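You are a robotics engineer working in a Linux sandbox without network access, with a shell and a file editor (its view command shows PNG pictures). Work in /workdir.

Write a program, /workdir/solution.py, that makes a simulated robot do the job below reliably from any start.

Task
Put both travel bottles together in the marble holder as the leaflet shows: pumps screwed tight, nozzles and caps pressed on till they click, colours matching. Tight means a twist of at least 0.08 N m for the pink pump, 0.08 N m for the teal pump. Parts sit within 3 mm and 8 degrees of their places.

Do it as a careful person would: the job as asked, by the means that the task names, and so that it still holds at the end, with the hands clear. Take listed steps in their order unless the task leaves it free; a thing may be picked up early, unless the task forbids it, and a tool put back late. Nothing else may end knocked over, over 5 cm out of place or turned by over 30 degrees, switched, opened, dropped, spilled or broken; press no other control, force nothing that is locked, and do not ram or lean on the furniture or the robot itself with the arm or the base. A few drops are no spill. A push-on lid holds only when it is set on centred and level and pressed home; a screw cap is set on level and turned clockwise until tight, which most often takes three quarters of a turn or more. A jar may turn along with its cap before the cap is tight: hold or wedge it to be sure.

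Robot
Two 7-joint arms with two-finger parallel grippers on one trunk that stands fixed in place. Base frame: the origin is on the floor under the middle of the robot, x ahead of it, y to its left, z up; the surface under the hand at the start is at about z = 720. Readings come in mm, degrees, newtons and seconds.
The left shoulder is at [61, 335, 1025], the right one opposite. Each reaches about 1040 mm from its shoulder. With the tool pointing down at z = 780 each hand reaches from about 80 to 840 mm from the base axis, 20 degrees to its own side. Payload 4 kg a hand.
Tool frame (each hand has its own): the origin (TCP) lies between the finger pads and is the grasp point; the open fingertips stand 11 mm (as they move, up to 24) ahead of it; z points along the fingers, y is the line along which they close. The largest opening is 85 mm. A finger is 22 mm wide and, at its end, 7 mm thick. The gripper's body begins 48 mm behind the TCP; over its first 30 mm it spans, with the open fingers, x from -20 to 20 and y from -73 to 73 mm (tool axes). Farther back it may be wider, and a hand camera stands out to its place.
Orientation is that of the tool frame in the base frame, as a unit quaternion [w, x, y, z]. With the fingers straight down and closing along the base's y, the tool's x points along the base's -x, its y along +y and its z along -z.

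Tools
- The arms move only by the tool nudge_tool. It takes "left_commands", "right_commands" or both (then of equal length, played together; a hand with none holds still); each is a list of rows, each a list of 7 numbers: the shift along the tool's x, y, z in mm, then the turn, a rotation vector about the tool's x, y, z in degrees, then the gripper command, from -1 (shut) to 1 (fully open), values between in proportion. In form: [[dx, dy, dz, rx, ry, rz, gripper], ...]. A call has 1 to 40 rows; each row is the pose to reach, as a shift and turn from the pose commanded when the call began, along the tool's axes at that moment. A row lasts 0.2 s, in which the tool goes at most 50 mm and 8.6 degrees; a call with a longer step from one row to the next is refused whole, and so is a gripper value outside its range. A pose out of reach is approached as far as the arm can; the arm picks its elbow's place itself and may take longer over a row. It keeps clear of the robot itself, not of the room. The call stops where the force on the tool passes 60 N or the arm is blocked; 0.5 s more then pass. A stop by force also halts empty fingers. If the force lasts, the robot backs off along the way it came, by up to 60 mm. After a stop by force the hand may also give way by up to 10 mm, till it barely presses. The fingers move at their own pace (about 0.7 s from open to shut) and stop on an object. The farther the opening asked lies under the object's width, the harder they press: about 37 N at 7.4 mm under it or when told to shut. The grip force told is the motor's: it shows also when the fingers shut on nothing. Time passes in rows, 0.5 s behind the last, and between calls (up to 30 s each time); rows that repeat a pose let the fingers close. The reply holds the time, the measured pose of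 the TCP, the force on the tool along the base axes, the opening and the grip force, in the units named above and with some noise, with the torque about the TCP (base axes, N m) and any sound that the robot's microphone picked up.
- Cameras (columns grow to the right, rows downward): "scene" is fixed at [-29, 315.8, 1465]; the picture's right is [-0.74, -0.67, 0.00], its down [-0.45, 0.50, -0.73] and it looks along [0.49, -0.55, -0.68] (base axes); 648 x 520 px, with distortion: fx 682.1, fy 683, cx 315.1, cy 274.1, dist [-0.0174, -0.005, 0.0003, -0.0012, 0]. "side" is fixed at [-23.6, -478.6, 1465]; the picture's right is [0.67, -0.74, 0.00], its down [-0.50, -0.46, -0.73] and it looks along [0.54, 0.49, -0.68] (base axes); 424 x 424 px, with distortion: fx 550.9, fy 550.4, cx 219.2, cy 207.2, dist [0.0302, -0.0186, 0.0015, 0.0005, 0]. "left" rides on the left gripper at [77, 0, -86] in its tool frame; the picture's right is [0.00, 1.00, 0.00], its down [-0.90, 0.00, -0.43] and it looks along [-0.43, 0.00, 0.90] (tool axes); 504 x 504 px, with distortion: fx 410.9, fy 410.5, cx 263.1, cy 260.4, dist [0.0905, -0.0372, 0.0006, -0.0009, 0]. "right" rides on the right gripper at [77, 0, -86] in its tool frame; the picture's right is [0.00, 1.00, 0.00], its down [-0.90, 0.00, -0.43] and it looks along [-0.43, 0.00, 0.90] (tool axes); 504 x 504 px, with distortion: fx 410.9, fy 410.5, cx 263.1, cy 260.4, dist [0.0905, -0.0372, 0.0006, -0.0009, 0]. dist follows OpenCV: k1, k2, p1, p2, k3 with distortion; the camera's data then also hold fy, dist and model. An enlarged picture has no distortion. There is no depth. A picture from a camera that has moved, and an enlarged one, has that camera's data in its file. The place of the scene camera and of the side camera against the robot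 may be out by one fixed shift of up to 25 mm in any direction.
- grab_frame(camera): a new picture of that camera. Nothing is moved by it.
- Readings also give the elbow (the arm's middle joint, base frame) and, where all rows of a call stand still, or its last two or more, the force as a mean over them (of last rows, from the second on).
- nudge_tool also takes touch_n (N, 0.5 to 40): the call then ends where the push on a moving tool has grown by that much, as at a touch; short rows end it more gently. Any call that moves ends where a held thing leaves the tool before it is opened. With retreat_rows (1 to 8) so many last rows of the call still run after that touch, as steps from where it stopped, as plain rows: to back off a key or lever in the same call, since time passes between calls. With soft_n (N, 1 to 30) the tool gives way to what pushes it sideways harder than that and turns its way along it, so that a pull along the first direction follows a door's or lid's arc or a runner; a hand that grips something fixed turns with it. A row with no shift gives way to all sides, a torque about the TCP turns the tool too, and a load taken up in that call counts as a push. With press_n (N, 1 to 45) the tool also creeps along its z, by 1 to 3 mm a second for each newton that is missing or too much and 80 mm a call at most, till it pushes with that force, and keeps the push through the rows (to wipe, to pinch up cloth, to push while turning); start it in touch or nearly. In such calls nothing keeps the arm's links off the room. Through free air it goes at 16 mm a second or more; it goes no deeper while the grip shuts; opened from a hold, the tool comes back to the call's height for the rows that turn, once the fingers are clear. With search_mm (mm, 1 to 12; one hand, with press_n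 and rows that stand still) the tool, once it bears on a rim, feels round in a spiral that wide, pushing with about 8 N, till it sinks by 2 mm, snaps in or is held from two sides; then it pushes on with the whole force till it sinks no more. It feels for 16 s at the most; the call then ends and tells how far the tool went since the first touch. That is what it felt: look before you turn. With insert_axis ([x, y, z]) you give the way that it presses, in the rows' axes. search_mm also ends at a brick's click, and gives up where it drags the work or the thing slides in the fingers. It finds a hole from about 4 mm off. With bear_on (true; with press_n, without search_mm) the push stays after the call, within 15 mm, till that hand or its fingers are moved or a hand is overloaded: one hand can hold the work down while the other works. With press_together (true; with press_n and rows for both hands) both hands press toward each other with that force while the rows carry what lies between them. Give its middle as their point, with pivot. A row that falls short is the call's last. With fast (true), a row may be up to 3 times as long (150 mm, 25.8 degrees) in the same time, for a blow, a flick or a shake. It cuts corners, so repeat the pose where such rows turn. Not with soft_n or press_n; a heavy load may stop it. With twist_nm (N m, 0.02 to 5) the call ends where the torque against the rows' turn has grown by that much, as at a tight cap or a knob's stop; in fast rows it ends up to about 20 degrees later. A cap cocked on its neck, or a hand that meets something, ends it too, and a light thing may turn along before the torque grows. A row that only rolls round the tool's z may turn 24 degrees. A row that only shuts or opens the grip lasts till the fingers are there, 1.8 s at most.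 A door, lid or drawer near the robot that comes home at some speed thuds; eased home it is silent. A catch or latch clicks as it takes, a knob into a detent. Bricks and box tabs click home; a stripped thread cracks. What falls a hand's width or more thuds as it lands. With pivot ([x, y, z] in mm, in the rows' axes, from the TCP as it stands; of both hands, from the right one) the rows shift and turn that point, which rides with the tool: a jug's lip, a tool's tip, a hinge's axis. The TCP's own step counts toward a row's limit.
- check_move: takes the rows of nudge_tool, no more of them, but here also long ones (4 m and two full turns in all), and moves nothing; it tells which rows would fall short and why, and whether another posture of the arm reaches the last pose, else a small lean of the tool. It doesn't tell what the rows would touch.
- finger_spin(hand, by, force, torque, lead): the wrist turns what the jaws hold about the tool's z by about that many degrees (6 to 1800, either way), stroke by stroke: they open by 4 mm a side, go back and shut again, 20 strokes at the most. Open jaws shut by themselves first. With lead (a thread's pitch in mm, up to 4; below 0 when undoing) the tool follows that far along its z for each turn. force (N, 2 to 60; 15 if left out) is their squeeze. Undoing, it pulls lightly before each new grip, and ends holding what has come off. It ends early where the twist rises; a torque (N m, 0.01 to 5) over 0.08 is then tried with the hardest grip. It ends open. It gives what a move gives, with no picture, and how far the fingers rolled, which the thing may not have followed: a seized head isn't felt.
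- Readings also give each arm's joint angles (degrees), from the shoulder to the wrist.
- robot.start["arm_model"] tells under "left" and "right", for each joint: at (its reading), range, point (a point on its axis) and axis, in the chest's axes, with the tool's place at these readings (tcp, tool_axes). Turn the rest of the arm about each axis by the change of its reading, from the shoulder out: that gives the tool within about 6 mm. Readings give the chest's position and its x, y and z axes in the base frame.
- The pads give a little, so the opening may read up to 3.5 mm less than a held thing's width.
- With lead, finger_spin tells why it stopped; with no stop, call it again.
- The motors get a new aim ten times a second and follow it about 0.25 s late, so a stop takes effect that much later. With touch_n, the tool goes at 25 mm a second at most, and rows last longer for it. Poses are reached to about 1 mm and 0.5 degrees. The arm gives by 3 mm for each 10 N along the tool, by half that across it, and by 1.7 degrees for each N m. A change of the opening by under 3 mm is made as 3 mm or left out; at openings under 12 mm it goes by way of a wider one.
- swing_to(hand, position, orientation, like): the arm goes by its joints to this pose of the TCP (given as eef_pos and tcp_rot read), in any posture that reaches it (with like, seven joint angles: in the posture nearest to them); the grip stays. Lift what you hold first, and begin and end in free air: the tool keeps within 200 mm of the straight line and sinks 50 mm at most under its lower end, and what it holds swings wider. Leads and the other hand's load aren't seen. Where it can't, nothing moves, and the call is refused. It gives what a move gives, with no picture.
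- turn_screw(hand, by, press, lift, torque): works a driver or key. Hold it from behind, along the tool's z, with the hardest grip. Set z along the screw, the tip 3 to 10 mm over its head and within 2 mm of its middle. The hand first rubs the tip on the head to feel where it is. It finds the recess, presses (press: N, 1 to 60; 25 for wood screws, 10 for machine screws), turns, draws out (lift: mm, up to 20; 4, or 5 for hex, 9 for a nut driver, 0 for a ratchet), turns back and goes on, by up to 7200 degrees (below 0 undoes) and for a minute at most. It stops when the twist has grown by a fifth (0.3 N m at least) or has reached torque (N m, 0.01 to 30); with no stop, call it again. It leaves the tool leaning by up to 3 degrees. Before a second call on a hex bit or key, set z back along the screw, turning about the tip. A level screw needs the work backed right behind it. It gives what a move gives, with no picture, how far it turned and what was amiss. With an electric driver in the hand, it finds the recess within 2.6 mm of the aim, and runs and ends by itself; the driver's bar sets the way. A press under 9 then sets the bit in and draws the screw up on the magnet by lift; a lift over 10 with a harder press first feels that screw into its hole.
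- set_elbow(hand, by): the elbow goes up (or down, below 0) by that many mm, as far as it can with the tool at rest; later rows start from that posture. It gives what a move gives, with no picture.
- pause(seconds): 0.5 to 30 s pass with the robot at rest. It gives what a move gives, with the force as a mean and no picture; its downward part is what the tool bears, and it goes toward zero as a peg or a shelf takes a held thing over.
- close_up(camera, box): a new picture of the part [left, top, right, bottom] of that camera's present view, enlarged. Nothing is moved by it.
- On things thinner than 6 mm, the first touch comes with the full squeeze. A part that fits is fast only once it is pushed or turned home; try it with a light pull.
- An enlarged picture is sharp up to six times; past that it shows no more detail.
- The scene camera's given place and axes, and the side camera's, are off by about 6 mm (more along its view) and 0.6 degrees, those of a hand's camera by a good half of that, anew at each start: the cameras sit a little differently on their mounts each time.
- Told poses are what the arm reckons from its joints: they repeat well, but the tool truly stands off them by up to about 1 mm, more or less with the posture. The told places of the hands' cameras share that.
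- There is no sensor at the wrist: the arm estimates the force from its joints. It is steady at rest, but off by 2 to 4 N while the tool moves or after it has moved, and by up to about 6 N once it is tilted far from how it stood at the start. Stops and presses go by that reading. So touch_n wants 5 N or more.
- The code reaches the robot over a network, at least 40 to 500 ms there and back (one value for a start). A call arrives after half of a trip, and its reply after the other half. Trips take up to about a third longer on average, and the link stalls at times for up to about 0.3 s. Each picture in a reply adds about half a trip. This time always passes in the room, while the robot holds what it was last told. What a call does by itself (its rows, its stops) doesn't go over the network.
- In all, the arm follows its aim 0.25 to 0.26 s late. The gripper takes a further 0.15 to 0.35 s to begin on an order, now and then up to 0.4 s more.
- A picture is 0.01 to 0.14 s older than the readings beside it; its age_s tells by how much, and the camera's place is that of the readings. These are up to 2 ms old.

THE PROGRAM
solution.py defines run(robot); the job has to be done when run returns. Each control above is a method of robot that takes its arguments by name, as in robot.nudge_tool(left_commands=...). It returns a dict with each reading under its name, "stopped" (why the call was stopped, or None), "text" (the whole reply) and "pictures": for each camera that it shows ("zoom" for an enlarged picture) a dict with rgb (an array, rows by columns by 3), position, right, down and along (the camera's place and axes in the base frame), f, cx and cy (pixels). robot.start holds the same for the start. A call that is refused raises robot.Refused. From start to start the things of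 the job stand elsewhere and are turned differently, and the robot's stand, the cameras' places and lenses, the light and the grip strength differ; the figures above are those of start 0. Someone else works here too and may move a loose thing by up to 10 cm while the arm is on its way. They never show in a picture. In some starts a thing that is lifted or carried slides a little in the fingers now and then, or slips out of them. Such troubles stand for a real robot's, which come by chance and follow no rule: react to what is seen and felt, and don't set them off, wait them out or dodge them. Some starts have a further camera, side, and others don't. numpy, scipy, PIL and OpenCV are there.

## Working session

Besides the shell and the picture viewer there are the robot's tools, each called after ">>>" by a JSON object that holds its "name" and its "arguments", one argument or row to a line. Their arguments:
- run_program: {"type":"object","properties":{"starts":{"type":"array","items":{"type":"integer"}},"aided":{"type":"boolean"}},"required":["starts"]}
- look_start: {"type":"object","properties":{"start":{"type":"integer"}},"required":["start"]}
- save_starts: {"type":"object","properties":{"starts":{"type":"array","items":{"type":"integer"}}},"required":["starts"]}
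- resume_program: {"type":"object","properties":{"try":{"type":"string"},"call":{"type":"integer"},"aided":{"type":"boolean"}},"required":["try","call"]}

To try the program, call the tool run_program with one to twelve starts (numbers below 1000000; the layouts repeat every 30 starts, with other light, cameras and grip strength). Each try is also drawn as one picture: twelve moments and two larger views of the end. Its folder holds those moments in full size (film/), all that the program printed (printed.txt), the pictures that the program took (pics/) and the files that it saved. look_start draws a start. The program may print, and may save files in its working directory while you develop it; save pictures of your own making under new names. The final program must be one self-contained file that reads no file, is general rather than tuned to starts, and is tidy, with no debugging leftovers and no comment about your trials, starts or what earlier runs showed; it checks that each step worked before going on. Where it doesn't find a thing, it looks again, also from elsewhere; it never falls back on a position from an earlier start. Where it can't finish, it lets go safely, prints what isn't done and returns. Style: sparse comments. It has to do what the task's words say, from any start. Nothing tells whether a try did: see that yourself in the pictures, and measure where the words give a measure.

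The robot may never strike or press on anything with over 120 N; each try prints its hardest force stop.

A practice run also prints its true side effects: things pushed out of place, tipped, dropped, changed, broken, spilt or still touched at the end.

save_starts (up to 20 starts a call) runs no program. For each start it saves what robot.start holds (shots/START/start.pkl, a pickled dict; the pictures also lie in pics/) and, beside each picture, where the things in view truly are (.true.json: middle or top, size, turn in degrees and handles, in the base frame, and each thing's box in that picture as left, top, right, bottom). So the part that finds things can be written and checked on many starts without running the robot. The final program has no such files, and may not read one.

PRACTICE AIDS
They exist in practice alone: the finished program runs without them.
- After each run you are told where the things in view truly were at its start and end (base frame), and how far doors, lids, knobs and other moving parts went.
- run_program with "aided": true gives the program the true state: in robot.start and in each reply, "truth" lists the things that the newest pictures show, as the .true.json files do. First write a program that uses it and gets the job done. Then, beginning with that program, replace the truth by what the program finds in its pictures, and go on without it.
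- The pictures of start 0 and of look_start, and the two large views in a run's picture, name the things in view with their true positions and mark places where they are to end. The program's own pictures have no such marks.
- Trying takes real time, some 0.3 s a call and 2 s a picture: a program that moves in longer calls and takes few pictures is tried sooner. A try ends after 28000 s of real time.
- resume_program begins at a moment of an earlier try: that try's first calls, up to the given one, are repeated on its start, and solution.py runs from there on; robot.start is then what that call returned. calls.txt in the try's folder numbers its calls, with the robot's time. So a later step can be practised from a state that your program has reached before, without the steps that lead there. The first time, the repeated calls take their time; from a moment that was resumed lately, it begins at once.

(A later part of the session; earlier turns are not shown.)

```bash
cd /workdir; ls; wc -l src/*.py; cat build.sh; cat src/d_job.py
```

```text
build.sh
dev
log.txt
pics
rec.pkl
runs
shots
solution.py
src
start0
  160 src/a_shapes.py
  412 src/b_vision.py
  279 src/c_arm.py
  767 src/d_job.py
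 1618 total
#!/bin/bash
cd /workdir; cat src/a_shapes.py src/b_vision.py src/c_arm.py src/d_job.py > solution.py
[ "$1" = final ] || cat dev/debug.py >> solution.py
python -c "import ast;ast.parse(open('/workdir/solution.py').read())" && wc -l solution.py
# ---------------------------------------------------------------- the job

Grasp = namedtuple("Grasp", "score hand pose opening grip")
TIGHT = .2
YAWS = range(0, 360, 15)
BITE = {"bottle": -10.0, "pump": 6.5, "nozzle": 4.5, "cap": 5.0, "rest": -14.0}
FIRST_CONTACT = {"bottle": TABLE + 57, "pump": TABLE + 135, "nozzle": TABLE + 104, "cap": TABLE + 117}
RESTS_AT = {"bottle": SEATED["bottle"], "pump": PUMP_LOOSE, "nozzle": TABLE + 103, "cap": TABLE + 98}
SLACK = {"bottle": 9, "pump": 6, "nozzle": 3, "cap": 3}
NUDGE = {"bottle": 2.5, "pump": 3.5, "nozzle": 1.7, "cap": 1.7}


def width(part):
    return 2 * part.shape.radius


def grip_on(part, tilt, pitch):
    """A grip that keeps the fingertips' lower corner just off the table."""
    bite = 6.5 if part.lying and part.kind != "nozzle" else BITE[part.kind]
    x, (sin, cos) = 0.0, (np.sin(np.radians(tilt)), np.cos(np.radians(tilt)))
    if tilt:
        x = np.sign(tilt) * min(0, (part.height - 2.2 - bite * cos) / abs(sin) - 11)
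    return Grip(np.array([x, 0, fingertip(width(part)) - bite]), pitch, width(part))


def usual_ways(part):
    """How a thing can be taken as it lies: the tool's yaw and tilt, and the grip."""
    if part.lying:
        ways = [(part.yaw, tilt, 90 - tilt) for tilt in (45, 35, 55, 20, 0, -20)]
        ways += [(part.yaw + 180, tilt, -90 - tilt) for tilt in (0, 20, 35, -20)]
    elif part.lean > 90:
        ways = [(yaw, tilt, 180 - tilt) for yaw in YAWS for tilt in (0, 20, 45, 55)]
    else:
        step = {"bottle": 90, "rest": 180}.get(part.kind, 15)
        ways = [(part.yaw + turn, tilt, -tilt) for turn in range(0, 360, step) for tilt in (0, 20, 35)]
    return [(yaw, tilt, grip_on(part, tilt, pitch)) for yaw, tilt, pitch in ways]


def odd_ways(part):
    """Ways to fetch a thing out of a corner: off its middle, by its ends, or a pump by its tube."""
    plain, ways = [(yaw, grip) for yaw, tilt, grip in usual_ways(part) if not tilt], []
    if part.lying and part.kind in PUSH_FITS:
        plain += [(yaw - 90, grip._replace(skew=90, width=2 * part.shape.foot)) for yaw, grip in plain]
    for yaw, grip in plain:
        far = 22 if part.kind == "rest" or part.kind == "bottle" and part.lying else 7
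        ways += [(yaw, 0, grip._replace(offset=grip.offset + [x, 0, 0])) for x in (0, -far, far)]
        if part.kind == "pump":
            offset = np.array([-np.sign(grip.pitch) * 46, 0, fingertip(4.4) - 6.5])
            ways.append((yaw, 0, Grip(offset, grip.pitch, 4.4)))
    return ways


class Job:
    def __init__(self, robot):
        self.hands = [Hand(robot, "left"), Hand(robot, "right")]
        self.things, self.placed, self.done, self.footprint = {}, set(), set(), []
        self.clutter = self.fixed = self.current = None

    @property
    def holder(self):
        return self.things["marble", "holder"]

    def stack(self, colour):
        return [self.things[colour, kind] for kind in PARTS if (colour, kind) in self.placed]

    def use(self, hand):
        self.give_way(hand)
        if not hand.lens.calibrated:
            self.calibrate(hand)

    def give_way(self, hand):
        for other in self.hands:
            if other is not hand or other.twisted and not other.part:
                other.park()

    # ------------------------------------------------------------ looking

    def survey(self):
        """Looks over the whole table; gives the keys of what it found."""
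        views, pairs = [], []
        for hand in self.hands:
            self.give_way(hand)
            ys = [30, 120, 210] if hand.side == "left" else [-90, -180, -270, -360]
            for x, tilt in ((680, 28), (530, 22), (380, 15)):
                row = []
                for y in ys:
                    pose = Pose(np.array([x, y, TABLE + 400]), 180, tilt)
                    hand.travel(pose.moved(-pose.R @ CAMERA))
                    row.append(hand.look())
                    row[-1].learn_white()
                views += row
                pairs += zip(row, row[1:])
                ys.reverse()
        if not self.placed:
            self.clutter = Clutter(pairs)
        found = self.update(views, 7)
        if not self.things:
            raise Trouble("nothing of the job is in sight")
        self.clutter.forget(self.things.values())
        self.fixed = self.clutter.surface()
        self.footprint += [t.p[:2] for t in self.things.values()]
        return found

    def update(self, views, tolerance):
        """Takes over the places of the things that these views show; gives their keys."""
        stacks = [t.p[:2] for t in map(self.things.get, self.placed)]
        found = find(views, tolerance, lambda p: self.clutter.in_front(p) and
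                     all(norm(p[:2] - s) > 21 for s in stacks))
        found = {key: t for key, t in found.items() if key not in self.placed and not self.is_held(key)}
        for key, thing in found.items():
            if key[1] == "holder" and key in self.things:
                self.shift_holder(thing, 0, 0)
            else:
                self.things[key] = thing
        return set(found)

    def is_held(self, key):
        return any(h.part is not None and (h.part.colour, h.part.kind) == key for h in self.hands)

    def shift_holder(self, first, turn, shift):
        """Sets the holder, with all that is in it, to a turn and shift from a pose."""
        change, origin = turned(first.yaw + turn - self.holder.yaw), self.holder.p
        for thing in [self.holder] + self.stack("pink") + self.stack("teal"):
            thing.R, thing.p = change @ thing.R, first.p + shift + change @ (thing.p - origin)

    def viewpoint(self, hand, point, yaw, angle, height=0):
        """The easiest pose from which the hand sees a point, tilted outward if it lies far."""
        points = self.obstacles(point, ())
        poses = [Pose(UP * (hand.cruise(tilt) + height), yaw, tilt).sighting(point, angle) for tilt in (0, 20, 35)]
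        return next((p for p in poses if hand.ease(p) > 3 and clearance(p, OPEN, points) > 10), None)

    def look_round(self, hand, point, count, stations=((16, 110),), tolerance=4):
        """Looks at a place from several sides and takes over what is there."""
        azimuth, views = bearing(point - hand.shoulder), []
        turns = np.linspace(60, 300, count)
        for i, turn in enumerate(turns if hand.pose.yaw < azimuth + 180 else turns[::-1]):
            pose = self.viewpoint(hand, point, azimuth + turn, *stations[i % len(stations)])
            if pose:
                hand.travel(pose)
                views.append(hand.look())
        return views, self.update(views, tolerance)

    def calibrate(self, hand):
        """Finds the camera's true mounting from views of the parts with the wrist turned all round."""
        parts = [t for key, t in self.things.items() if t.kind in PARTS and key not in self.placed]
        middle = hand.shoulder + unit(np.mean([t.p for t in parts], 0) - hand.shoulder) * 560
        hand.set_opening(OPEN)
        for part in sorted(parts, key=lambda t: norm(t.p - middle) + 60 * (t.kind != "bottle"))[:3]:
            views, found = self.look_round(hand, part.p, 6, ((10, 10), (28, 100), (28, 10), (10, 100)), 9)
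            things = [self.things[key] for key in found if key[1] != "rest"]
            things = sorted((t for t in things if sum(v.shows(t.p, 30) for v in views) > 3),
                            key=lambda t: norm(t.p - part.p))[:4]
            if things:
                settle(views, things, hand.lens, (10, 5, 2.5, 1.2, .7))
                if max(np.median([agreement([v], t) for v in views]) for t in things) > .7:
                    hand.lens.calibrated = True
                    return
            hand.lens.error = np.zeros(6)
        raise Trouble(f"the {hand.side} camera could not be calibrated")

    def looker(self, point):
        hand = min(self.hands, key=lambda h: (not h.lens.calibrated, norm(point - h.shoulder)))
        self.use(hand)
        hand.set_opening(OPEN)
        return hand

    def search(self, key, near=None):
        """Finds a thing that isn't where it was: first near that place, then all over the table."""
        if near is not None and key in self.look_round(self.looker(near), near, 4)[1]:
            return
        if key not in self.survey() and not (key[1] in PUSH_FITS and self.search_holder(key)):
            raise Trouble(f"the {' '.join(key)} is not in sight")

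    def search_holder(self, key):
        """Looks for a small part that has fallen onto the holder's top."""
        hand = self.looker(self.holder.p)
        views = [v.lowered(self.holder.height) for v in self.look_round(hand, self.holder.p, 6)[0]]
        for score, thing in candidates(views, *key, 4):
            thing.p = thing.p + UP * self.holder.height
            if score > .04 and (abs((thing.p - self.holder.p) @ self.holder.R) < [72, 34, 20]).all():
                self.things[key] = thing
                return True
        return False

    def recheck(self, hand, part, close):
        """Refines a loose thing's place from where the hand is; tells whether it still lies as it was known to."""
        view = hand.look(part.p, (75 if close else 170) + 60 * (part.kind not in PUSH_FITS))
        trial = part.at(part.R, part.p)
        settle([view], [trial], gates=(8, 4, 2, 1, .7))
        if agreement([view], trial) < .55:
            hand.rise()
            self.search((part.colour, part.kind), part.p)
            return False
        part.R, part.p = trial.R, trial.p
        if close:
            return True
        for key, thing in self.things.items():
            if thing is not part and key not in self.placed and thing.kind != "holder" and view.shows(thing.p, 0):
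                trial = thing.at(thing.R, thing.p)
                settle([view], [trial])
                if agreement([view], trial, within=1.2) > .4:
                    thing.R, thing.p = trial.R, trial.p
        if part.kind in PUSH_FITS and view.reversed(part):
            part.R = part.R @ turned(0, 180)
            return False
        return True

    def check_holder(self, views, colour):
        """Refines the holder's place and that of one bottle in it; tells whether they are still there."""
        first, stack = self.holder.at(self.holder.R, self.holder.p), self.stack(colour)
        things = [self.holder] + self.stack("pink") + self.stack("teal")
        before, results = poses_of(things), []
        for turn, gates in (0, (3, 1.5, .8)), (0, (14, 7, 3, 1.5, .8)), (-8, (5, 3, 1.5, .8)):
            shift = (first.R - turned(turn) @ first.R) @ POCKET[colour]
            fit(views, things, [10, 10, 10], lambda x: self.shift_holder(first, turn + x[2], shift + [*x[:2], 0]), gates)
            start = poses_of(stack)

            def change(x):
                for thing, R, p in start:
                    thing.R, thing.p = turned(x[2]) @ R, p + [x[0], x[1], 0]

            if stack:
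                fit(views, stack, [2, 2, 3], change, (2.5, 1.2, .7))
            seen = {t: agreement(views, t, [u for u in things[1:] if u is not t])
                    for t in things if t.kind in ("holder", "bottle")}
            if seen[stack[0] if stack else self.holder] > .5:
                results.append((sum(seen.values()), poses_of(things)))
            restore(before)
        restore(max(results, key=lambda r: r[0])[1] if results else before)
        return bool(results)

    def check_grip(self, hand, view):
        """Measures how the part sits in the fingers; most likely it can only have slid down."""
        (R, p), first = hand.measured(), hand.grip
        held = first.carrying(hand.part, R, p)
        axes = R.T @ turned(hand.pose.yaw)

        def change(x):
            hand.grip = first._replace(offset=first.offset + axes @ x[:3], pitch=first.pitch + x[3])
            now = hand.grip.carrying(held, R, p)
            held.R, held.p = now.R, now.p

        results = [(.3, first)]
        for spreads, gates, handicap in (([.01, .5, 3, .01], (3, 1.5, .7), 0),
                                         ([.01, .5, 8, .01], (12, 6, 3, 1.5, .7), .03),
                                         ([5, .5, 8, 12], (16, 8, 4, 2, 1, .6), .1)):
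            fit([view], [held], spreads, change, gates)
            results.append((agreement([view], held, within=.6) - handicap, hand.grip))
            if results[-1][0] > .47:
                return
        hand.grip = max(results, key=lambda r: r[0])[1]
        if hand.grip is first:
            raise Trouble(f"the {held} is not in the fingers as it should be")

    def check_tube(self, hand, view):
        """Corrects the grip on a pump by where the end of its tube is seen."""
        R, p = hand.measured()
        pump, ahead = hand.grip.carrying(hand.part, R, p), turned(hand.pose.yaw)[:, 0]
        longer = view.tube_end(pump)
        if longer is not None:
            rays = [(q - view.pose()[1]) for q in (pump.p, pump.place(-UP * pump.shape.foot))]
            to_collar, to_end = [ray / (ray @ ahead) for ray in rays]
            far = longer / (to_end[2] - .7 * to_collar[2])
            hand.grip = hand.grip._replace(offset=hand.grip.offset + .7 * far * to_collar @ R,
                                           pitch=hand.grip.pitch - np.degrees(.3 * far / pump.shape.foot))

    def check_from_side(self, hand, view, stack):
        """A slanting view only tells whether the bottle is there, and its place across the view."""
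        start, across = poses_of(stack), hand.pose.R[:, 1]

        def change(x):
            restore((thing, R, p + across * x[0] + UP * x[1]) for thing, R, p in start)

        shift = fit([view], stack, [2, 2], change, (4, 2, 1))
        seen = agreement([view], stack[0], stack[1:], 1.2) > .45 and norm(shift) < 4
        change([shift[0] * seen, 0])
        return seen

    def side_views(self, hand, part):
        hand.set_opening(OPEN)
        top, points = np.r_[part.p[:2], TABLE + 75], self.obstacles(part.p, ())
        options = []
        for yaw in YAWS:
            pose = Pose(UP * hand.cruise(0), yaw, 0.0).sighting(top, 40)
            poses = [pose.moved(pose.R[:, 1] * side) for side in (-25, 25)]
            options.append((min(hand.ease(*poses), 3 * min(clearance(p, OPEN, points) for p in poses) - 30)
                            - abs(wrap(yaw - self.holder.yaw + 90, 180)) / 6
                            - abs(hand.wind(pose).yaw - hand.pose.yaw) / 25, yaw, poses))
        views = []
        for pose in max(options)[2]:
            hand.travel(pose)
            views.append(hand.look(top - UP * 5, 130))
< truncated lines 313-464 >
...ard_score[way] = grasp.score if grasp else -200 * onward
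                score = ease / 2 + merit[i] + onward_score[way] - abs(hand.wind(pose).yaw - hand.pose.yaw) / 30
                if onward_score[way] > -200 and (not best or score > best[0]):
                    best = score, pose
        if not best and onward:
            return self.free_place(hand, part, grip, tilt, False)
        if not best:
            raise Trouble(f"there is no free place for the {part}")
        return best[1]

    # ------------------------------------------------------------ handling

    def pick(self, part, grasp, choose):
        """Goes for a loose thing, looking again on the way; tells whether it could be taken as planned."""
        hand = grasp.hand
        above = grasp.pose.at_height(hand.cruise(grasp.pose.tilt))
        hand.travel(max((above.sighting(part.p, 20), above), key=lambda p: min(hand.ease(p), 5)))
        grasp = self.recheck(hand, part, False) and choose(part, [hand])
        if not grasp:
            return False
        hand.travel(grasp.pose.at_height(hand.cruise(grasp.pose.tilt)))
        hand.set_opening(grasp.opening)
        hand.reach(grasp.pose.moved(UP * 35), part)
        if not self.recheck(hand, part, True):
            return False
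        yaw = grasp.pose.yaw
        if part.lying or part.kind in ("bottle", "rest"):
            yaw += wrap(part.yaw - yaw, 90)
        pose = hand.wind(grasp.grip.placing(part.p, yaw, grasp.pose.tilt + grasp.grip.pitch))
        hand.move(pose.moved(UP * 33))
        hand.reach(pose, part)
        hand.set_opening(grasp.grip.width - 4.5)
        if abs(hand.read("grip_width") - grasp.grip.width + .5) > 2.2:
            raise Trouble(f"the fingers missed the {part}")
        R, p = hand.measured()
        hand.part, hand.grip = part, grasp.grip._replace(offset=(part.p - p) @ R * [1, 0, 1])
        part.hidden_below = -np.inf
        return True

    def release(self, hand):
        part = hand.part
        there = hand.grip.carrying(part, *hand.measured())
        part.R, part.p = there.R, there.p
        opening, hand.part, hand.grip = hand.grip.width + 10, None, None
        hand.set_opening(opening)
        hand.move(hand.pose.moved(UP * 25), 12)
        hand.rise()

    def put_down(self, hand, onward=True):
        part, grip = hand.part, hand.grip
        tilt = np.sign(grip.pitch) * 90 * np.ceil((abs(grip.pitch) - 47) / 90)
        if part.kind == "pump":
            tilt = np.copysign(90, grip.pitch)
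        pose = self.free_place(hand, part, grip, tilt, onward)
        hand.travel(pose.at_height(hand.cruise(pose.tilt)))
        pose = hand.wind(pose)
        hand.move(pose.moved(UP * 35), 25)
        hand.lower(pose.moved(-UP * 1), 6)
        self.release(hand)
        part.R = turned(pose.yaw + grip.skew, tilt)
        part.p[2] = TABLE + part.height

    def make_room(self, part):
        """Moves aside what keeps the fingers from a part."""
        others = [t for key, t in self.things.items() if t is not part and key not in self.placed
                  and t.kind != "holder" and norm(t.p - part.p) < 130]
        blockers = [t for t in others if self.loose_grasp(part, ignore=[t])] or others
        for thing in sorted(blockers, key=lambda t: norm(t.p - part.p)):
            grasp = self.loose_grasp(thing)
            if not grasp:
                continue
            self.use(grasp.hand)
            if not self.pick(thing, grasp, self.loose_grasp):
                return
            if thing.kind == "rest":
                return self.slide_rest(grasp.hand, part)
            return self.put_down(grasp.hand)
        raise Trouble(f"there is no way to take the {part}")

    def slide_rest(self, hand, part):
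        rest = hand.part
        skin_ = rest.place(rest.shape.skin)[:, :2]
        others = cKDTree(self.obstacles(rest.p, (rest,))[:, :2])
        blocked = cKDTree(part.place(part.shape.solids[0])[:, :2])
        shifts = [turned(yaw)[:, 0] * far for yaw in YAWS for far in (22, 32)]

        def merit(shift):
            scrape = min(others.query(skin_ + shift[:2] * s)[0].min() for s in (.5, 1))
            return min(blocked.query(skin_ + shift[:2])[0].min(), 30) + 5 * min(scrape, 5) - norm(shift) / 4

        shift = max(shifts, key=merit)
        hand.move(hand.pose.moved(UP * 2), 5)
        hand.move(hand.pose.moved(shift), 5)
        hand.lower(hand.pose.moved(-UP * 3), 6)
        self.release(hand)
        rest.R, rest.p[2] = turned(rest.yaw), TABLE + rest.shape.foot

    def fetch(self, key):
        """Takes a part so that it can go to its place, by way of a free spot if it must."""
        for _ in range(10):
            if key not in self.things:
                self.search(key)
            part = self.things[key]
            direct = self.direct_grasp(part)
            grasp = direct or self.loose_grasp(part)
            if not grasp:
                self.make_room(part)
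            elif not grasp.hand.lens.calibrated:
                self.use(grasp.hand)
            else:
                self.use(grasp.hand)
                if not self.pick(part, grasp, self.direct_grasp if direct else self.loose_grasp):
                    continue
                if direct and not part.toppled:
                    return grasp.hand
                self.put_down(grasp.hand)
        raise Trouble(f"the {' '.join(key)} could not be brought within reach")

    def set_on(self, hand):
        """Lines the held part up with its place and lowers it till it rests there."""
        part, looks = hand.part, 0
        stack = self.stack(part.colour)
        for side in None, None, 0, 180, 60, 240, 120, 300:
            ways = self.seat_poses(hand, part, hand.grip)
            if not ways:
                raise Trouble(f"the {part} can't be set on as it is held")
            _, yaw, hover = ways[0]
            hand.travel(hover)
            view = hand.look()
            self.check_grip(hand, view)
            if stack and hover.tilt < -15:
                seen = self.check_from_side(hand, view, stack) or looks
            else:
                seen = self.check_holder([view], part.colour)
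            if not seen:
                if looks == 2:
                    break
                self.find_holder(hand, part.colour)
                looks += 1
                continue
            if part.kind == "pump":
                self.check_tube(hand, view)
            if part.kind == "bottle":
                yaw += wrap(self.holder.yaw - yaw, 90)
            shift = 0 if side is None else turned(yaw + side)[:, 0] * NUDGE[part.kind]
            above, pose = [hand.wind(hand.grip.placing(self.seat(part, z) + shift, yaw))
                           for z in (FIRST_CONTACT[part.kind] + 7, RESTS_AT[part.kind])]
            hand.move(pose.at_height(max(above.p[2] + 5, hand.cruise(pose.tilt))), 20)
            hand.move(above, 20)
            if self.work_in(hand, pose):
                return
            hand.rise()
        raise Trouble(f"the {part} would not go into its place")

    def work_in(self, hand, pose):
        """Lowers the held part; tells whether it went in rather than landing on a rim."""
        kind, hand.heard = hand.part.kind, ""
        if hand.lower(pose.moved(-UP * 2.5), 7) > 2.5 + SLACK[kind]:
            return False
        if kind in PUSH_FITS:
            hand.set_opening(0)
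        # a nozzle's socket is shallow: only sinking under a light push shows that the stem is in it
        return kind != "nozzle" or hand.push(17) or hand.pose.p[2] < hand.touched[2] - .6

    def above(self, hand, part, point, opening):
        """The handiest pose with the fingers straight down at a point over a bottle."""
        points = self.obstacles(part.p, self.stack(part.colour))
        return hand.wind(max((Pose(point, yaw, 0.0) for yaw in YAWS), key=lambda p: hand.ease(p) +
                             clearance(p, opening, points) - abs(hand.wind(p).yaw - hand.pose.yaw) / 30))

    def hold_on_top(self, hand, part, middle, bite):
        """Puts the open fingers round the part on a bottle."""
        point = middle + UP * (fingertip(width(part)) - bite)
        pose = self.above(hand, part, point, width(part) + 14)
        hand.travel(pose.at_height(hand.cruise(0)))
        hand.set_opening(width(part) + 14)
        hand.reach(pose, part)

    def screw(self, hand, pump):
        """Runs the pump down its thread and tightens it; tells whether it resisted enough."""
        self.hold_on_top(hand, pump, self.seat(pump, min(pump.p[2], PUMP_LOOSE)), 3.5)
        lowest = SEATED["pump"] + fingertip(width(pump)) - 5.5
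        far = bool(pump.p[2] > PUMP_LOOSE - 1.5)
        for by, torque in [(720, .15)] * far + [(360, .08)] * 3:
            reply = hand.call("finger_spin", hand=hand.side, by=by, force=15, torque=torque, lead=3)
            hand.reckon()
            hand.opening = width(pump) + 12
            if reply.get("stopped") or hand.pose.p[2] < lowest:
                break
        tight = any(self.tighten(hand, pump) for _ in range(8))
        hand.rise()
        pump.p[2] = SEATED["pump"]
        return tight

    def tighten(self, hand, pump):
        """One hard twist with the holder pressed to the table; the torque is read as it drops on letting go."""
        pose = self.above(hand, pump, self.seat(pump, SEATED["pump"] + fingertip(width(pump)) - 2.5), width(pump) + 12)
        hand.move(pose.moved(UP * 12))
        hand.reach(pose, pump)
        hand.set_opening(0)
        turns = [0, 0, 0, 3, 6, 9, 12, 15, 15, 15]
        hand.send([[0, 0, 0, 0, 0, turn] for turn in turns], press_n=13, twist_nm=.7)
        torque = hand.read("moment")[2]
        hand.set_opening(width(pump) + 12)
        hand.reckon()
        return abs(torque - hand.read("moment")[2]) > TIGHT

    def press_from_above(self, hand, part):
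        pose = self.above(hand, part, part.p + UP * (part.shape.foot + fingertip(0)), 0)
        hand.travel(pose.at_height(hand.cruise(0) + 15))
        hand.set_opening(0)
        hand.lower(pose.moved(-UP * 3), 6)
        hand.heard = ""
        clicked = hand.push(22, 33, 45, 45)
        hand.rise()
        return clicked

    def mount(self, key):
        self.current, kind, fast = key, key[1], False
        tops = [t.place(t.shape.skin)[:, 2].max() for t in self.things.values()]
        for hand in self.hands:
            hand.skyline = np.clip(max(tops) + 15, TABLE + 95, SKYLINE)
        if key not in self.placed:
            hand = self.fetch(key)
            self.set_on(hand)
            fast = kind in PUSH_FITS and hand.push(22, 33, 45)
            self.placed.add(key)
            self.release(hand)
        part = self.things[key]
        part.hidden_below = TABLE + 25
        hand = min(self.hands, key=lambda h: (not self.can_work(h, part), norm(h.pose.p - h.home) < 10))
        self.use(hand)
        for _ in range(4):
            off = self.confirm(hand, part)
            high = part.p[2] - SEATED[kind]
            leeway = 1.2 if kind == "nozzle" and part.p[2] > RESTS_AT[kind] - .7 else 3.5
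            if part.lean > 9 or off > leeway or part.p[2] > RESTS_AT[kind] + SLACK[kind]:
                if self.take_off(hand, part):
                    raise Trouble(f"the {part} sat askew")
            elif kind == "bottle" or fast and high < 1.5:
                part.R, part.p = turned(part.yaw), part.p if kind == "bottle" else self.seat(part, SEATED[kind])
                self.done.add(key)
                return
            fast = self.screw(hand, part) if kind == "pump" else self.press_from_above(hand, part) or high < 1
        raise Trouble(f"the {part} would not go home")

    def take_off(self, hand, part):
        """Lifts a part off again; tells whether it came free of its bottle."""
        self.hold_on_top(hand, part, part.p, BITE[part.kind])
        hand.set_opening(width(part) - 4.5)
        if hand.read("grip_width") < width(part) - 3:
            raise Trouble(f"the fingers missed the {part}")
        (R, p), low, bottle = hand.measured(), hand.pose, self.things[part.colour, "bottle"]
        hand.part, hand.grip = part, Grip((part.p - p) @ R * [1, 0, 1], 0.0, width(part))
        hand.move(low.moved(UP * 10), 5)
        if part is not bottle:
            view, raised = hand.look(), copy(bottle)
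            raised.p = bottle.p + UP * 10
            if agreement([view], raised, within=1.5) > agreement([view], bottle, within=1.5):
                hand.lower(low)
                self.release(hand)
                return False
        self.placed.discard((part.colour, part.kind))
        hand.rise()
        return True

    def recover(self):
        """Leaves the hands empty and above everything."""
        for hand in self.hands:
            if hand.part and hand.read("grip_width") > hand.grip.width - 3:
                try:
                    self.put_down(hand, False)
                except Trouble:
                    pass
            part, grip, hand.part, hand.grip = hand.part, hand.grip, None, None
            if hand.pose.p[2] < hand.cruise(hand.pose.tilt) - 3:
                hand.set_opening(max(hand.opening, float(hand.read("grip_width")) + 8))
            hand.rise()
            if not part:
                continue
            key, spot = (part.colour, part.kind), grip.carrying(part, *hand.measured()).p
            if key == self.current and norm(spot - self.seat(part, spot[2])) < 8:
                part.R, part.p = turned(self.holder.yaw), self.seat(part, RESTS_AT[part.kind])
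                self.placed.add(key)
            else:
                self.search(key, np.r_[spot[:2], TABLE])

    def attempt(self, step, *arguments, tries=7):
        for _ in range(tries):
            try:
                step(*arguments)
                return True
            except Trouble as trouble:
                print(f"Retrying: {trouble}")
                try:
                    self.recover()
                except Trouble as trouble:
                    print(f"Retrying: {trouble}")
        return False

    def begin(self):
        for hand in self.hands:
            hand.lift_elbow()
        self.survey()
        if ("marble", "holder") not in self.things:
            raise Trouble("the holder is not in sight")

    def run(self):
        steps = [(colour, kind) for kind in PARTS for colour in COLOURS]
        if self.attempt(self.begin, tries=3):
            for hand in self.hands[::-1]:
                self.attempt(self.use, hand, tries=1)
            given_up = set()
            for key in steps:
                if key[0] not in given_up and not self.attempt(self.mount, key):
                    given_up.add(key[0])
        for hand in self.hands:
            self.attempt(hand.park, tries=2)
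        left = [" ".join(key) for key in steps if key not in self.done]
        print("Not done: " + ", ".join(left) if left else "Both bottles are put together.")


def run(robot):
    Job(robot).run()
```

```bash
cd /workdir; cat src/c_arm.py
```

```text
# ---------------------------------------------------------------- arms

DOWN = np.diag([-1.0, 1.0, -1.0])
CAMERA = np.array([77.0, 0.0, -86.0])
OPEN = 85.0
SKYLINE = TABLE + 122


class Pose(namedtuple("Pose", "p yaw tilt")):
    """A tool pose: fingers down, tilted about their closing line, turned about the vertical."""

    @property
    def R(self):
        return turned(self.yaw, self.tilt) @ DOWN

    def moved(self, shift):
        return self._replace(p=self.p + shift)

    def toward(self, goal, share):
        return Pose(*[a + (b - a) * share for a, b in zip(self, goal)])

    def at_height(self, z):
        return self.moved(UP * (z - self.p[2]))

    def sighting(self, point, angle):
        """Shifted level, so that the camera has the point at that angle from the fingers' direction."""
        ray = self.R @ turned(0, -angle)[:, 2]
        eye = self.p + self.R @ CAMERA
        return self.moved(point - eye - ray * (point - eye)[2] / ray[2])


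class Grip(namedtuple("Grip", "offset pitch width skew", defaults=[0])):
    """Where a part is in the tool's frame, how it is tilted and turned against it, and its width there."""

    def carrying(self, part, R, p):
        return part.at(R @ DOWN @ turned(self.skew, self.pitch), p + R @ self.offset)

    def placing(self, point, yaw, tilt=0.0):
        pose = Pose(point, yaw, tilt - self.pitch)
        return pose.moved(-pose.R @ self.offset)


def fingertip(opening):
    return 11 + 57 * (np.sqrt(1 - (opening / 114 - .105) ** 2) - .766)


def gripper_boxes(opening):
    """Lower and upper corners of the blocks that make up the y > 0 half of a hand."""
    tip, y = fingertip(opening), opening / 2
    return np.array([
        [[-11, y, tip - 22], [11, y + 7.5, tip]],
        [[-13.5, y, tip - 32], [13.5, y + 15, tip - 22]],
        [[-14, y, tip - 42], [14, y + 24, tip - 32]],
        [[-20, 0, -78], [20, y + 31, tip - 42]],
        [[-15, 0, -78], [15, y * .7 + 42, tip - 54]],
        [[-15, 0, -78], [15, y * .4 + 55, tip - 65]],
        [[-15, 0, -78], [15, y * .2 + 64, -58]],
        [[-40, 0, -150], [40, 70, -72]],
        [[30, 0, -130], [102, 25, -70]],
        [[-50, 0, -330], [95, 52, -140]]])


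def underside(tilt, opening):
    """Height of the hand's lowest point, from the TCP."""
    up = Pose(0, 0, tilt).R[2]
    return (gripper_boxes(opening) * up).min(1).sum(1).min()


def clearance(pose, opening, points):
    q = (points - pose.p) @ pose.R
    q[:, 1] = abs(q[:, 1])
    q = q[(q[:, 1] < 100) & (abs(q[:, 0] - 25) < 105) & (q[:, 2] < 50)]
    gaps = [norm(np.maximum(np.maximum(lo - q, q - hi), 0)).min(initial=25) for lo, hi in gripper_boxes(opening)]
    return min(gaps)


class Hand:
    def __init__(self, robot, side):
        self.robot, self.side, self.lens = robot, side, Lens()
        self.readings = dict(robot.start)
        model = robot.start["arm_model"][side]
        points, tcp = np.array(model["point"], float), np.array(model["tcp"], float)
        self.shoulder = np.array(robot.start["chest position"]) + points[1] @ np.array(robot.start["chest axes"])
        self.links = norm(np.diff([points[1], points[3], points[5], tcp], axis=0))
        self.roll_sign = np.sign(np.dot(model["axis"][6], tcp - points[5]))
        self.home = np.array([300, np.sign(self.shoulder[1]) * 480, TABLE + 360])
        self.opening, self.part, self.grip, self.heard = OPEN, None, None, ""
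        self.mishaps, self.skyline, self.touched = [], SKYLINE, None
        self.reckon()

    def read(self, name):
        return np.array(self.readings[f"{self.side}_{name}"], float)

    def measured(self):
        w, x, y, z = self.read("tcp_rot")
        return Rotation.from_quat([x, y, z, w]).as_matrix(), self.read("eef_pos")

    def reckon(self):
        """Takes the pose from the readings; the last joint tells how the wrist is wound."""
        R, p = self.aim = self.measured()
        self.samples = 0
        forearm = p - self.links[2] * R[:, 2] - self.read("elbow")
        wound = bearing(forearm) + 180 - self.roll_sign * self.read("joint angles")[6]
        yaw = wound + wrap(bearing(R[:, 1]) - 90 - wound)
        self.pose = Pose(p, yaw, np.degrees(np.arctan2(R[2, 0], -R[2, 2])))

    def wind(self, pose):
        """The same pose, with the count of turns at which the wrist can hold it."""
        azimuth = bearing(pose.p - self.links[2] * pose.R[:, 2] - self.shoulder)
        return pose._replace(yaw=azimuth + (pose.yaw - azimuth) % 360)

    def elbow_for(self, wrist):
        upper, fore, _ = self.links
        d, out = norm(wrist - self.shoulder), unit(wrist - self.shoulder)
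        along = (upper ** 2 - fore ** 2 + d ** 2) / (2 * d)
        return self.shoulder + along * out + unit(UP - out[2] * out) * np.sqrt(max(upper ** 2 - along ** 2, 0))

    def ease(self, *poses):
        """Roughly the degrees left to the nearest joint limit; below 0 is out of reach."""
        margins = [30.0]
        for pose in poses:
            x, y, z = pose.R.T
            wrist = pose.p - self.links[2] * z
            forearm = unit(wrist - self.elbow_for(wrist))
            d, bend = norm(wrist - self.shoulder), np.degrees(np.arccos(forearm @ z))
            level = (pose.yaw - bearing(wrist - self.shoulder)) % 360
            swing = wrap(np.degrees(np.arctan2(-forearm @ y, -forearm @ x)) - level)
            apart = min(norm((p - self.home * [1, -1, 1])[:2]) for p in (pose.p, wrist))
            margins += [(self.links[:2].sum() - 8 - d) / 2, (d - 290) / 3, 110 - bend, bend - 18, 85 - abs(swing),
                        168 - abs(level + swing - 180), 168 - abs(level - 180), (apart - 220) / 2, wrist[0] - 130]
            if any(norm(pose.p - m.p) < 40 and abs(wrap(pose.yaw - m.yaw)) < 20 and abs(pose.tilt - m.tilt) < 6
                   for m in self.mishaps):
                margins.append(.5)
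        return min(margins)

    def call(self, name, **arguments):
        try:
            reply = getattr(self.robot, name)(**arguments)
        except self.robot.Refused as refusal:
            raise Trouble(f"{name} was refused: {refusal}")
        self.readings.update(reply)
        self.heard += str(reply.get("heard") or "")
        return reply

    def send(self, steps, **options):
        rows = [[*map(float, step), float(self.opening / (OPEN / 2) - 1)] for step in steps]
        return self.call("nudge_tool", **{f"{self.side}_commands": rows}, **options)

    def move(self, goal, pace=40, again=True, **options):
        """Goes in a straight line, or as far as a touch that was asked for."""
        start = self.pose
        angle = np.hypot(goal.yaw - start.yaw, goal.tilt - start.tilt)
        if angle > 160:
            self.move(start.toward(goal, .5), pace)
            return self.move(goal, pace)
        R, p = self.aim
        count = int(np.clip(1.5 * max(norm(goal.p - p) / pace, angle / 8) + 1.5, 1, 38))
        t = np.arange(1, count + 1) / count
        path = [start._replace(p=p).toward(goal, s) for s in (t if options else np.r_[t * t * (3 - 2 * t), 1])]
        stop = self.send([[*(q.p - p) @ R, *rotvec(R.T @ q.R)] for q in path], **options).get("stopped")
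        now_R, now_p = self.measured()
        if stop or norm(now_p - goal.p) > 3.5 or norm(rotvec(goal.R.T @ now_R)) > 3:
            self.reckon()
            if options and ("as much as was asked" in str(stop) or not stop and norm((now_p - goal.p)[:2]) < 3):
                return
            if "left the tool" in str(stop):
                raise Trouble(f"the {self.part} slipped out of the fingers")
            if again and not stop:
                return self.move(goal, pace, False, **options)
            self.mishaps.append(goal)
            raise Trouble(f"the {self.side} hand did not get there: {stop or 'out of reach'}")
        # each move lands a little off the commanded pose, so that pose is tracked by a running mean
        self.samples = min(self.samples + 1, 5)
        self.aim = (goal.R @ spin(rotvec(goal.R.T @ now_R) / self.samples), goal.p + (now_p - goal.p) / self.samples)
        self.pose = goal

    def lower(self, goal, force=7):
        """Feels its way to the goal; gives the distance by which a touch kept it short."""
        self.move(goal, 5, touch_n=force)
        self.touched = self.read("eef_pos")
        return self.touched[2] - goal.p[2]

    def reach(self, goal, what):
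        if self.lower(self.wind(goal), 8) > 2.5:
            self.mishaps.append(goal)
            raise Trouble(f"the hand met something at the {what}")

    def press(self, force, shift):
        steps = [[*shift @ self.pose.R * share, 0, 0, 0] for share in (.5, 1, 1, 1, 1)]
        self.send(steps, press_n=force, insert_axis=(-UP @ self.pose.R).tolist())
        self.reckon()

    def push(self, *forces):
        """Presses with these forces in turn till a click is heard, steering against the arm's sideways give."""
        before, total = 4, np.zeros(3)
        inward = unit((self.shoulder - self.touched) * LEVEL)
        for force in forces:
            if self.heard:
                break
            shift = inward * .085 * (force - before) + (self.touched - self.read("eef_pos")) * LEVEL
            self.press(force, shift)
            before, total = force, total + shift
        if before > 4:
            self.press(4, -total)
        return "snap" in self.heard or "click" in self.heard

    def set_opening(self, opening):
        if opening != self.opening:
            self.opening = float(np.clip(opening, 0, OPEN))
            self.send([[0] * 6] * 2)

    def cruise(self, tilt, part=None, grip=None):
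        """The TCP's height at which the hand and its load pass over everything on the table."""
        part, grip = part or self.part, grip or self.grip
        if not part:
            return SKYLINE - underside(tilt, 30)
        load = grip.carrying(part, Pose(0, 0, tilt).R, 0).place(part.shape.skin)
        return self.skyline - min(underside(tilt, 30), load[:, 2].min())

    def rise(self):
        height = self.cruise(self.pose.tilt)
        if self.pose.p[2] < height - 3:
            self.move(self.pose.at_height(height), 25 if self.part else 40)

    def travel(self, goal):
        """Goes over everything, with the fingers straightened on the way where the wrist needs that."""
        self.rise()
        start, goal = self.pose, self.wind(goal)
        level = [start.toward(goal, s)._replace(tilt=0.0) for s in (0, .5, 1)]
        first, middle, last = [p.at_height(max(p.p[2], self.cruise(0))) for p in level]
        enough = min(self.ease(start, goal), 5) - 1

        def merit(route):
            return min(enough, self.ease(*[a.toward(b, s) for a, b in zip([start] + route, route)
                                           for s in np.linspace(0, 1, 9)]))

        for pose in max(([goal], [middle, goal], [first, goal], [last, goal], [first, last, goal]), key=merit):
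            self.move(pose, 30 if self.part else 45)
        self.lift_elbow()

    @property
    def twisted(self):
        _, lean, twist, _, _, bend, _ = self.read("joint angles")
        return lean < -25 or abs(twist) > 100 or bend < 0

    def lift_elbow(self):
        _, lean, twist = self.read("joint angles")[:3]
        if lean > 15 and abs(twist) > 45:
            self.call("set_elbow", hand=self.side, by=150)

    def park(self):
        """Goes aside and takes up the usual posture."""
        azimuth = bearing(self.home - self.shoulder)
        pose = Pose(self.home, azimuth + 180, 0.0)
        if self.read("joint angles")[5] < 0:
            self.move(self.pose.at_height(self.home[2]))
        elif norm(self.pose.p - self.home) > 10:
            self.travel(pose)
        if abs(self.read("joint angles")[2]) > 25 or self.twisted:
            self.call("swing_to", hand=self.side, position=self.home.tolist(), like=[-abs(azimuth), 0, 0, 100, 0, 80, 0],
                      orientation=np.roll(Rotation.from_matrix(pose.R).as_quat(), 1).tolist())
            self.reckon()

    def look(self, point=None, size=0):
        """A picture; with a point, enlarged to show a field of that size around it."""
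        if point is not None:
            R, p = self.measured()
            first = self.robot.start["pictures"][self.side]
            q = ((point - p) @ R - CAMERA) @ turned(0, -25.5)
            side = len(first["rgb"])
            half = np.clip(first["f"] * size / 2 / q[2], side / 10, side / 2)
            middle = np.clip(np.array([q[1], -q[0]]) / q[2] * first["f"] + [first["cx"], first["cy"]],
                             half, side - half)
            if half < .4 * side:
                box = [int(v) for v in (*(middle - half), *(middle - half + int(2 * half)))]
                return View(self.call("close_up", camera=self.side, box=box)["pictures"]["zoom"], self.lens)
        return View(self.call("grab_frame", camera=self.side)["pictures"][self.side], self.lens)
```

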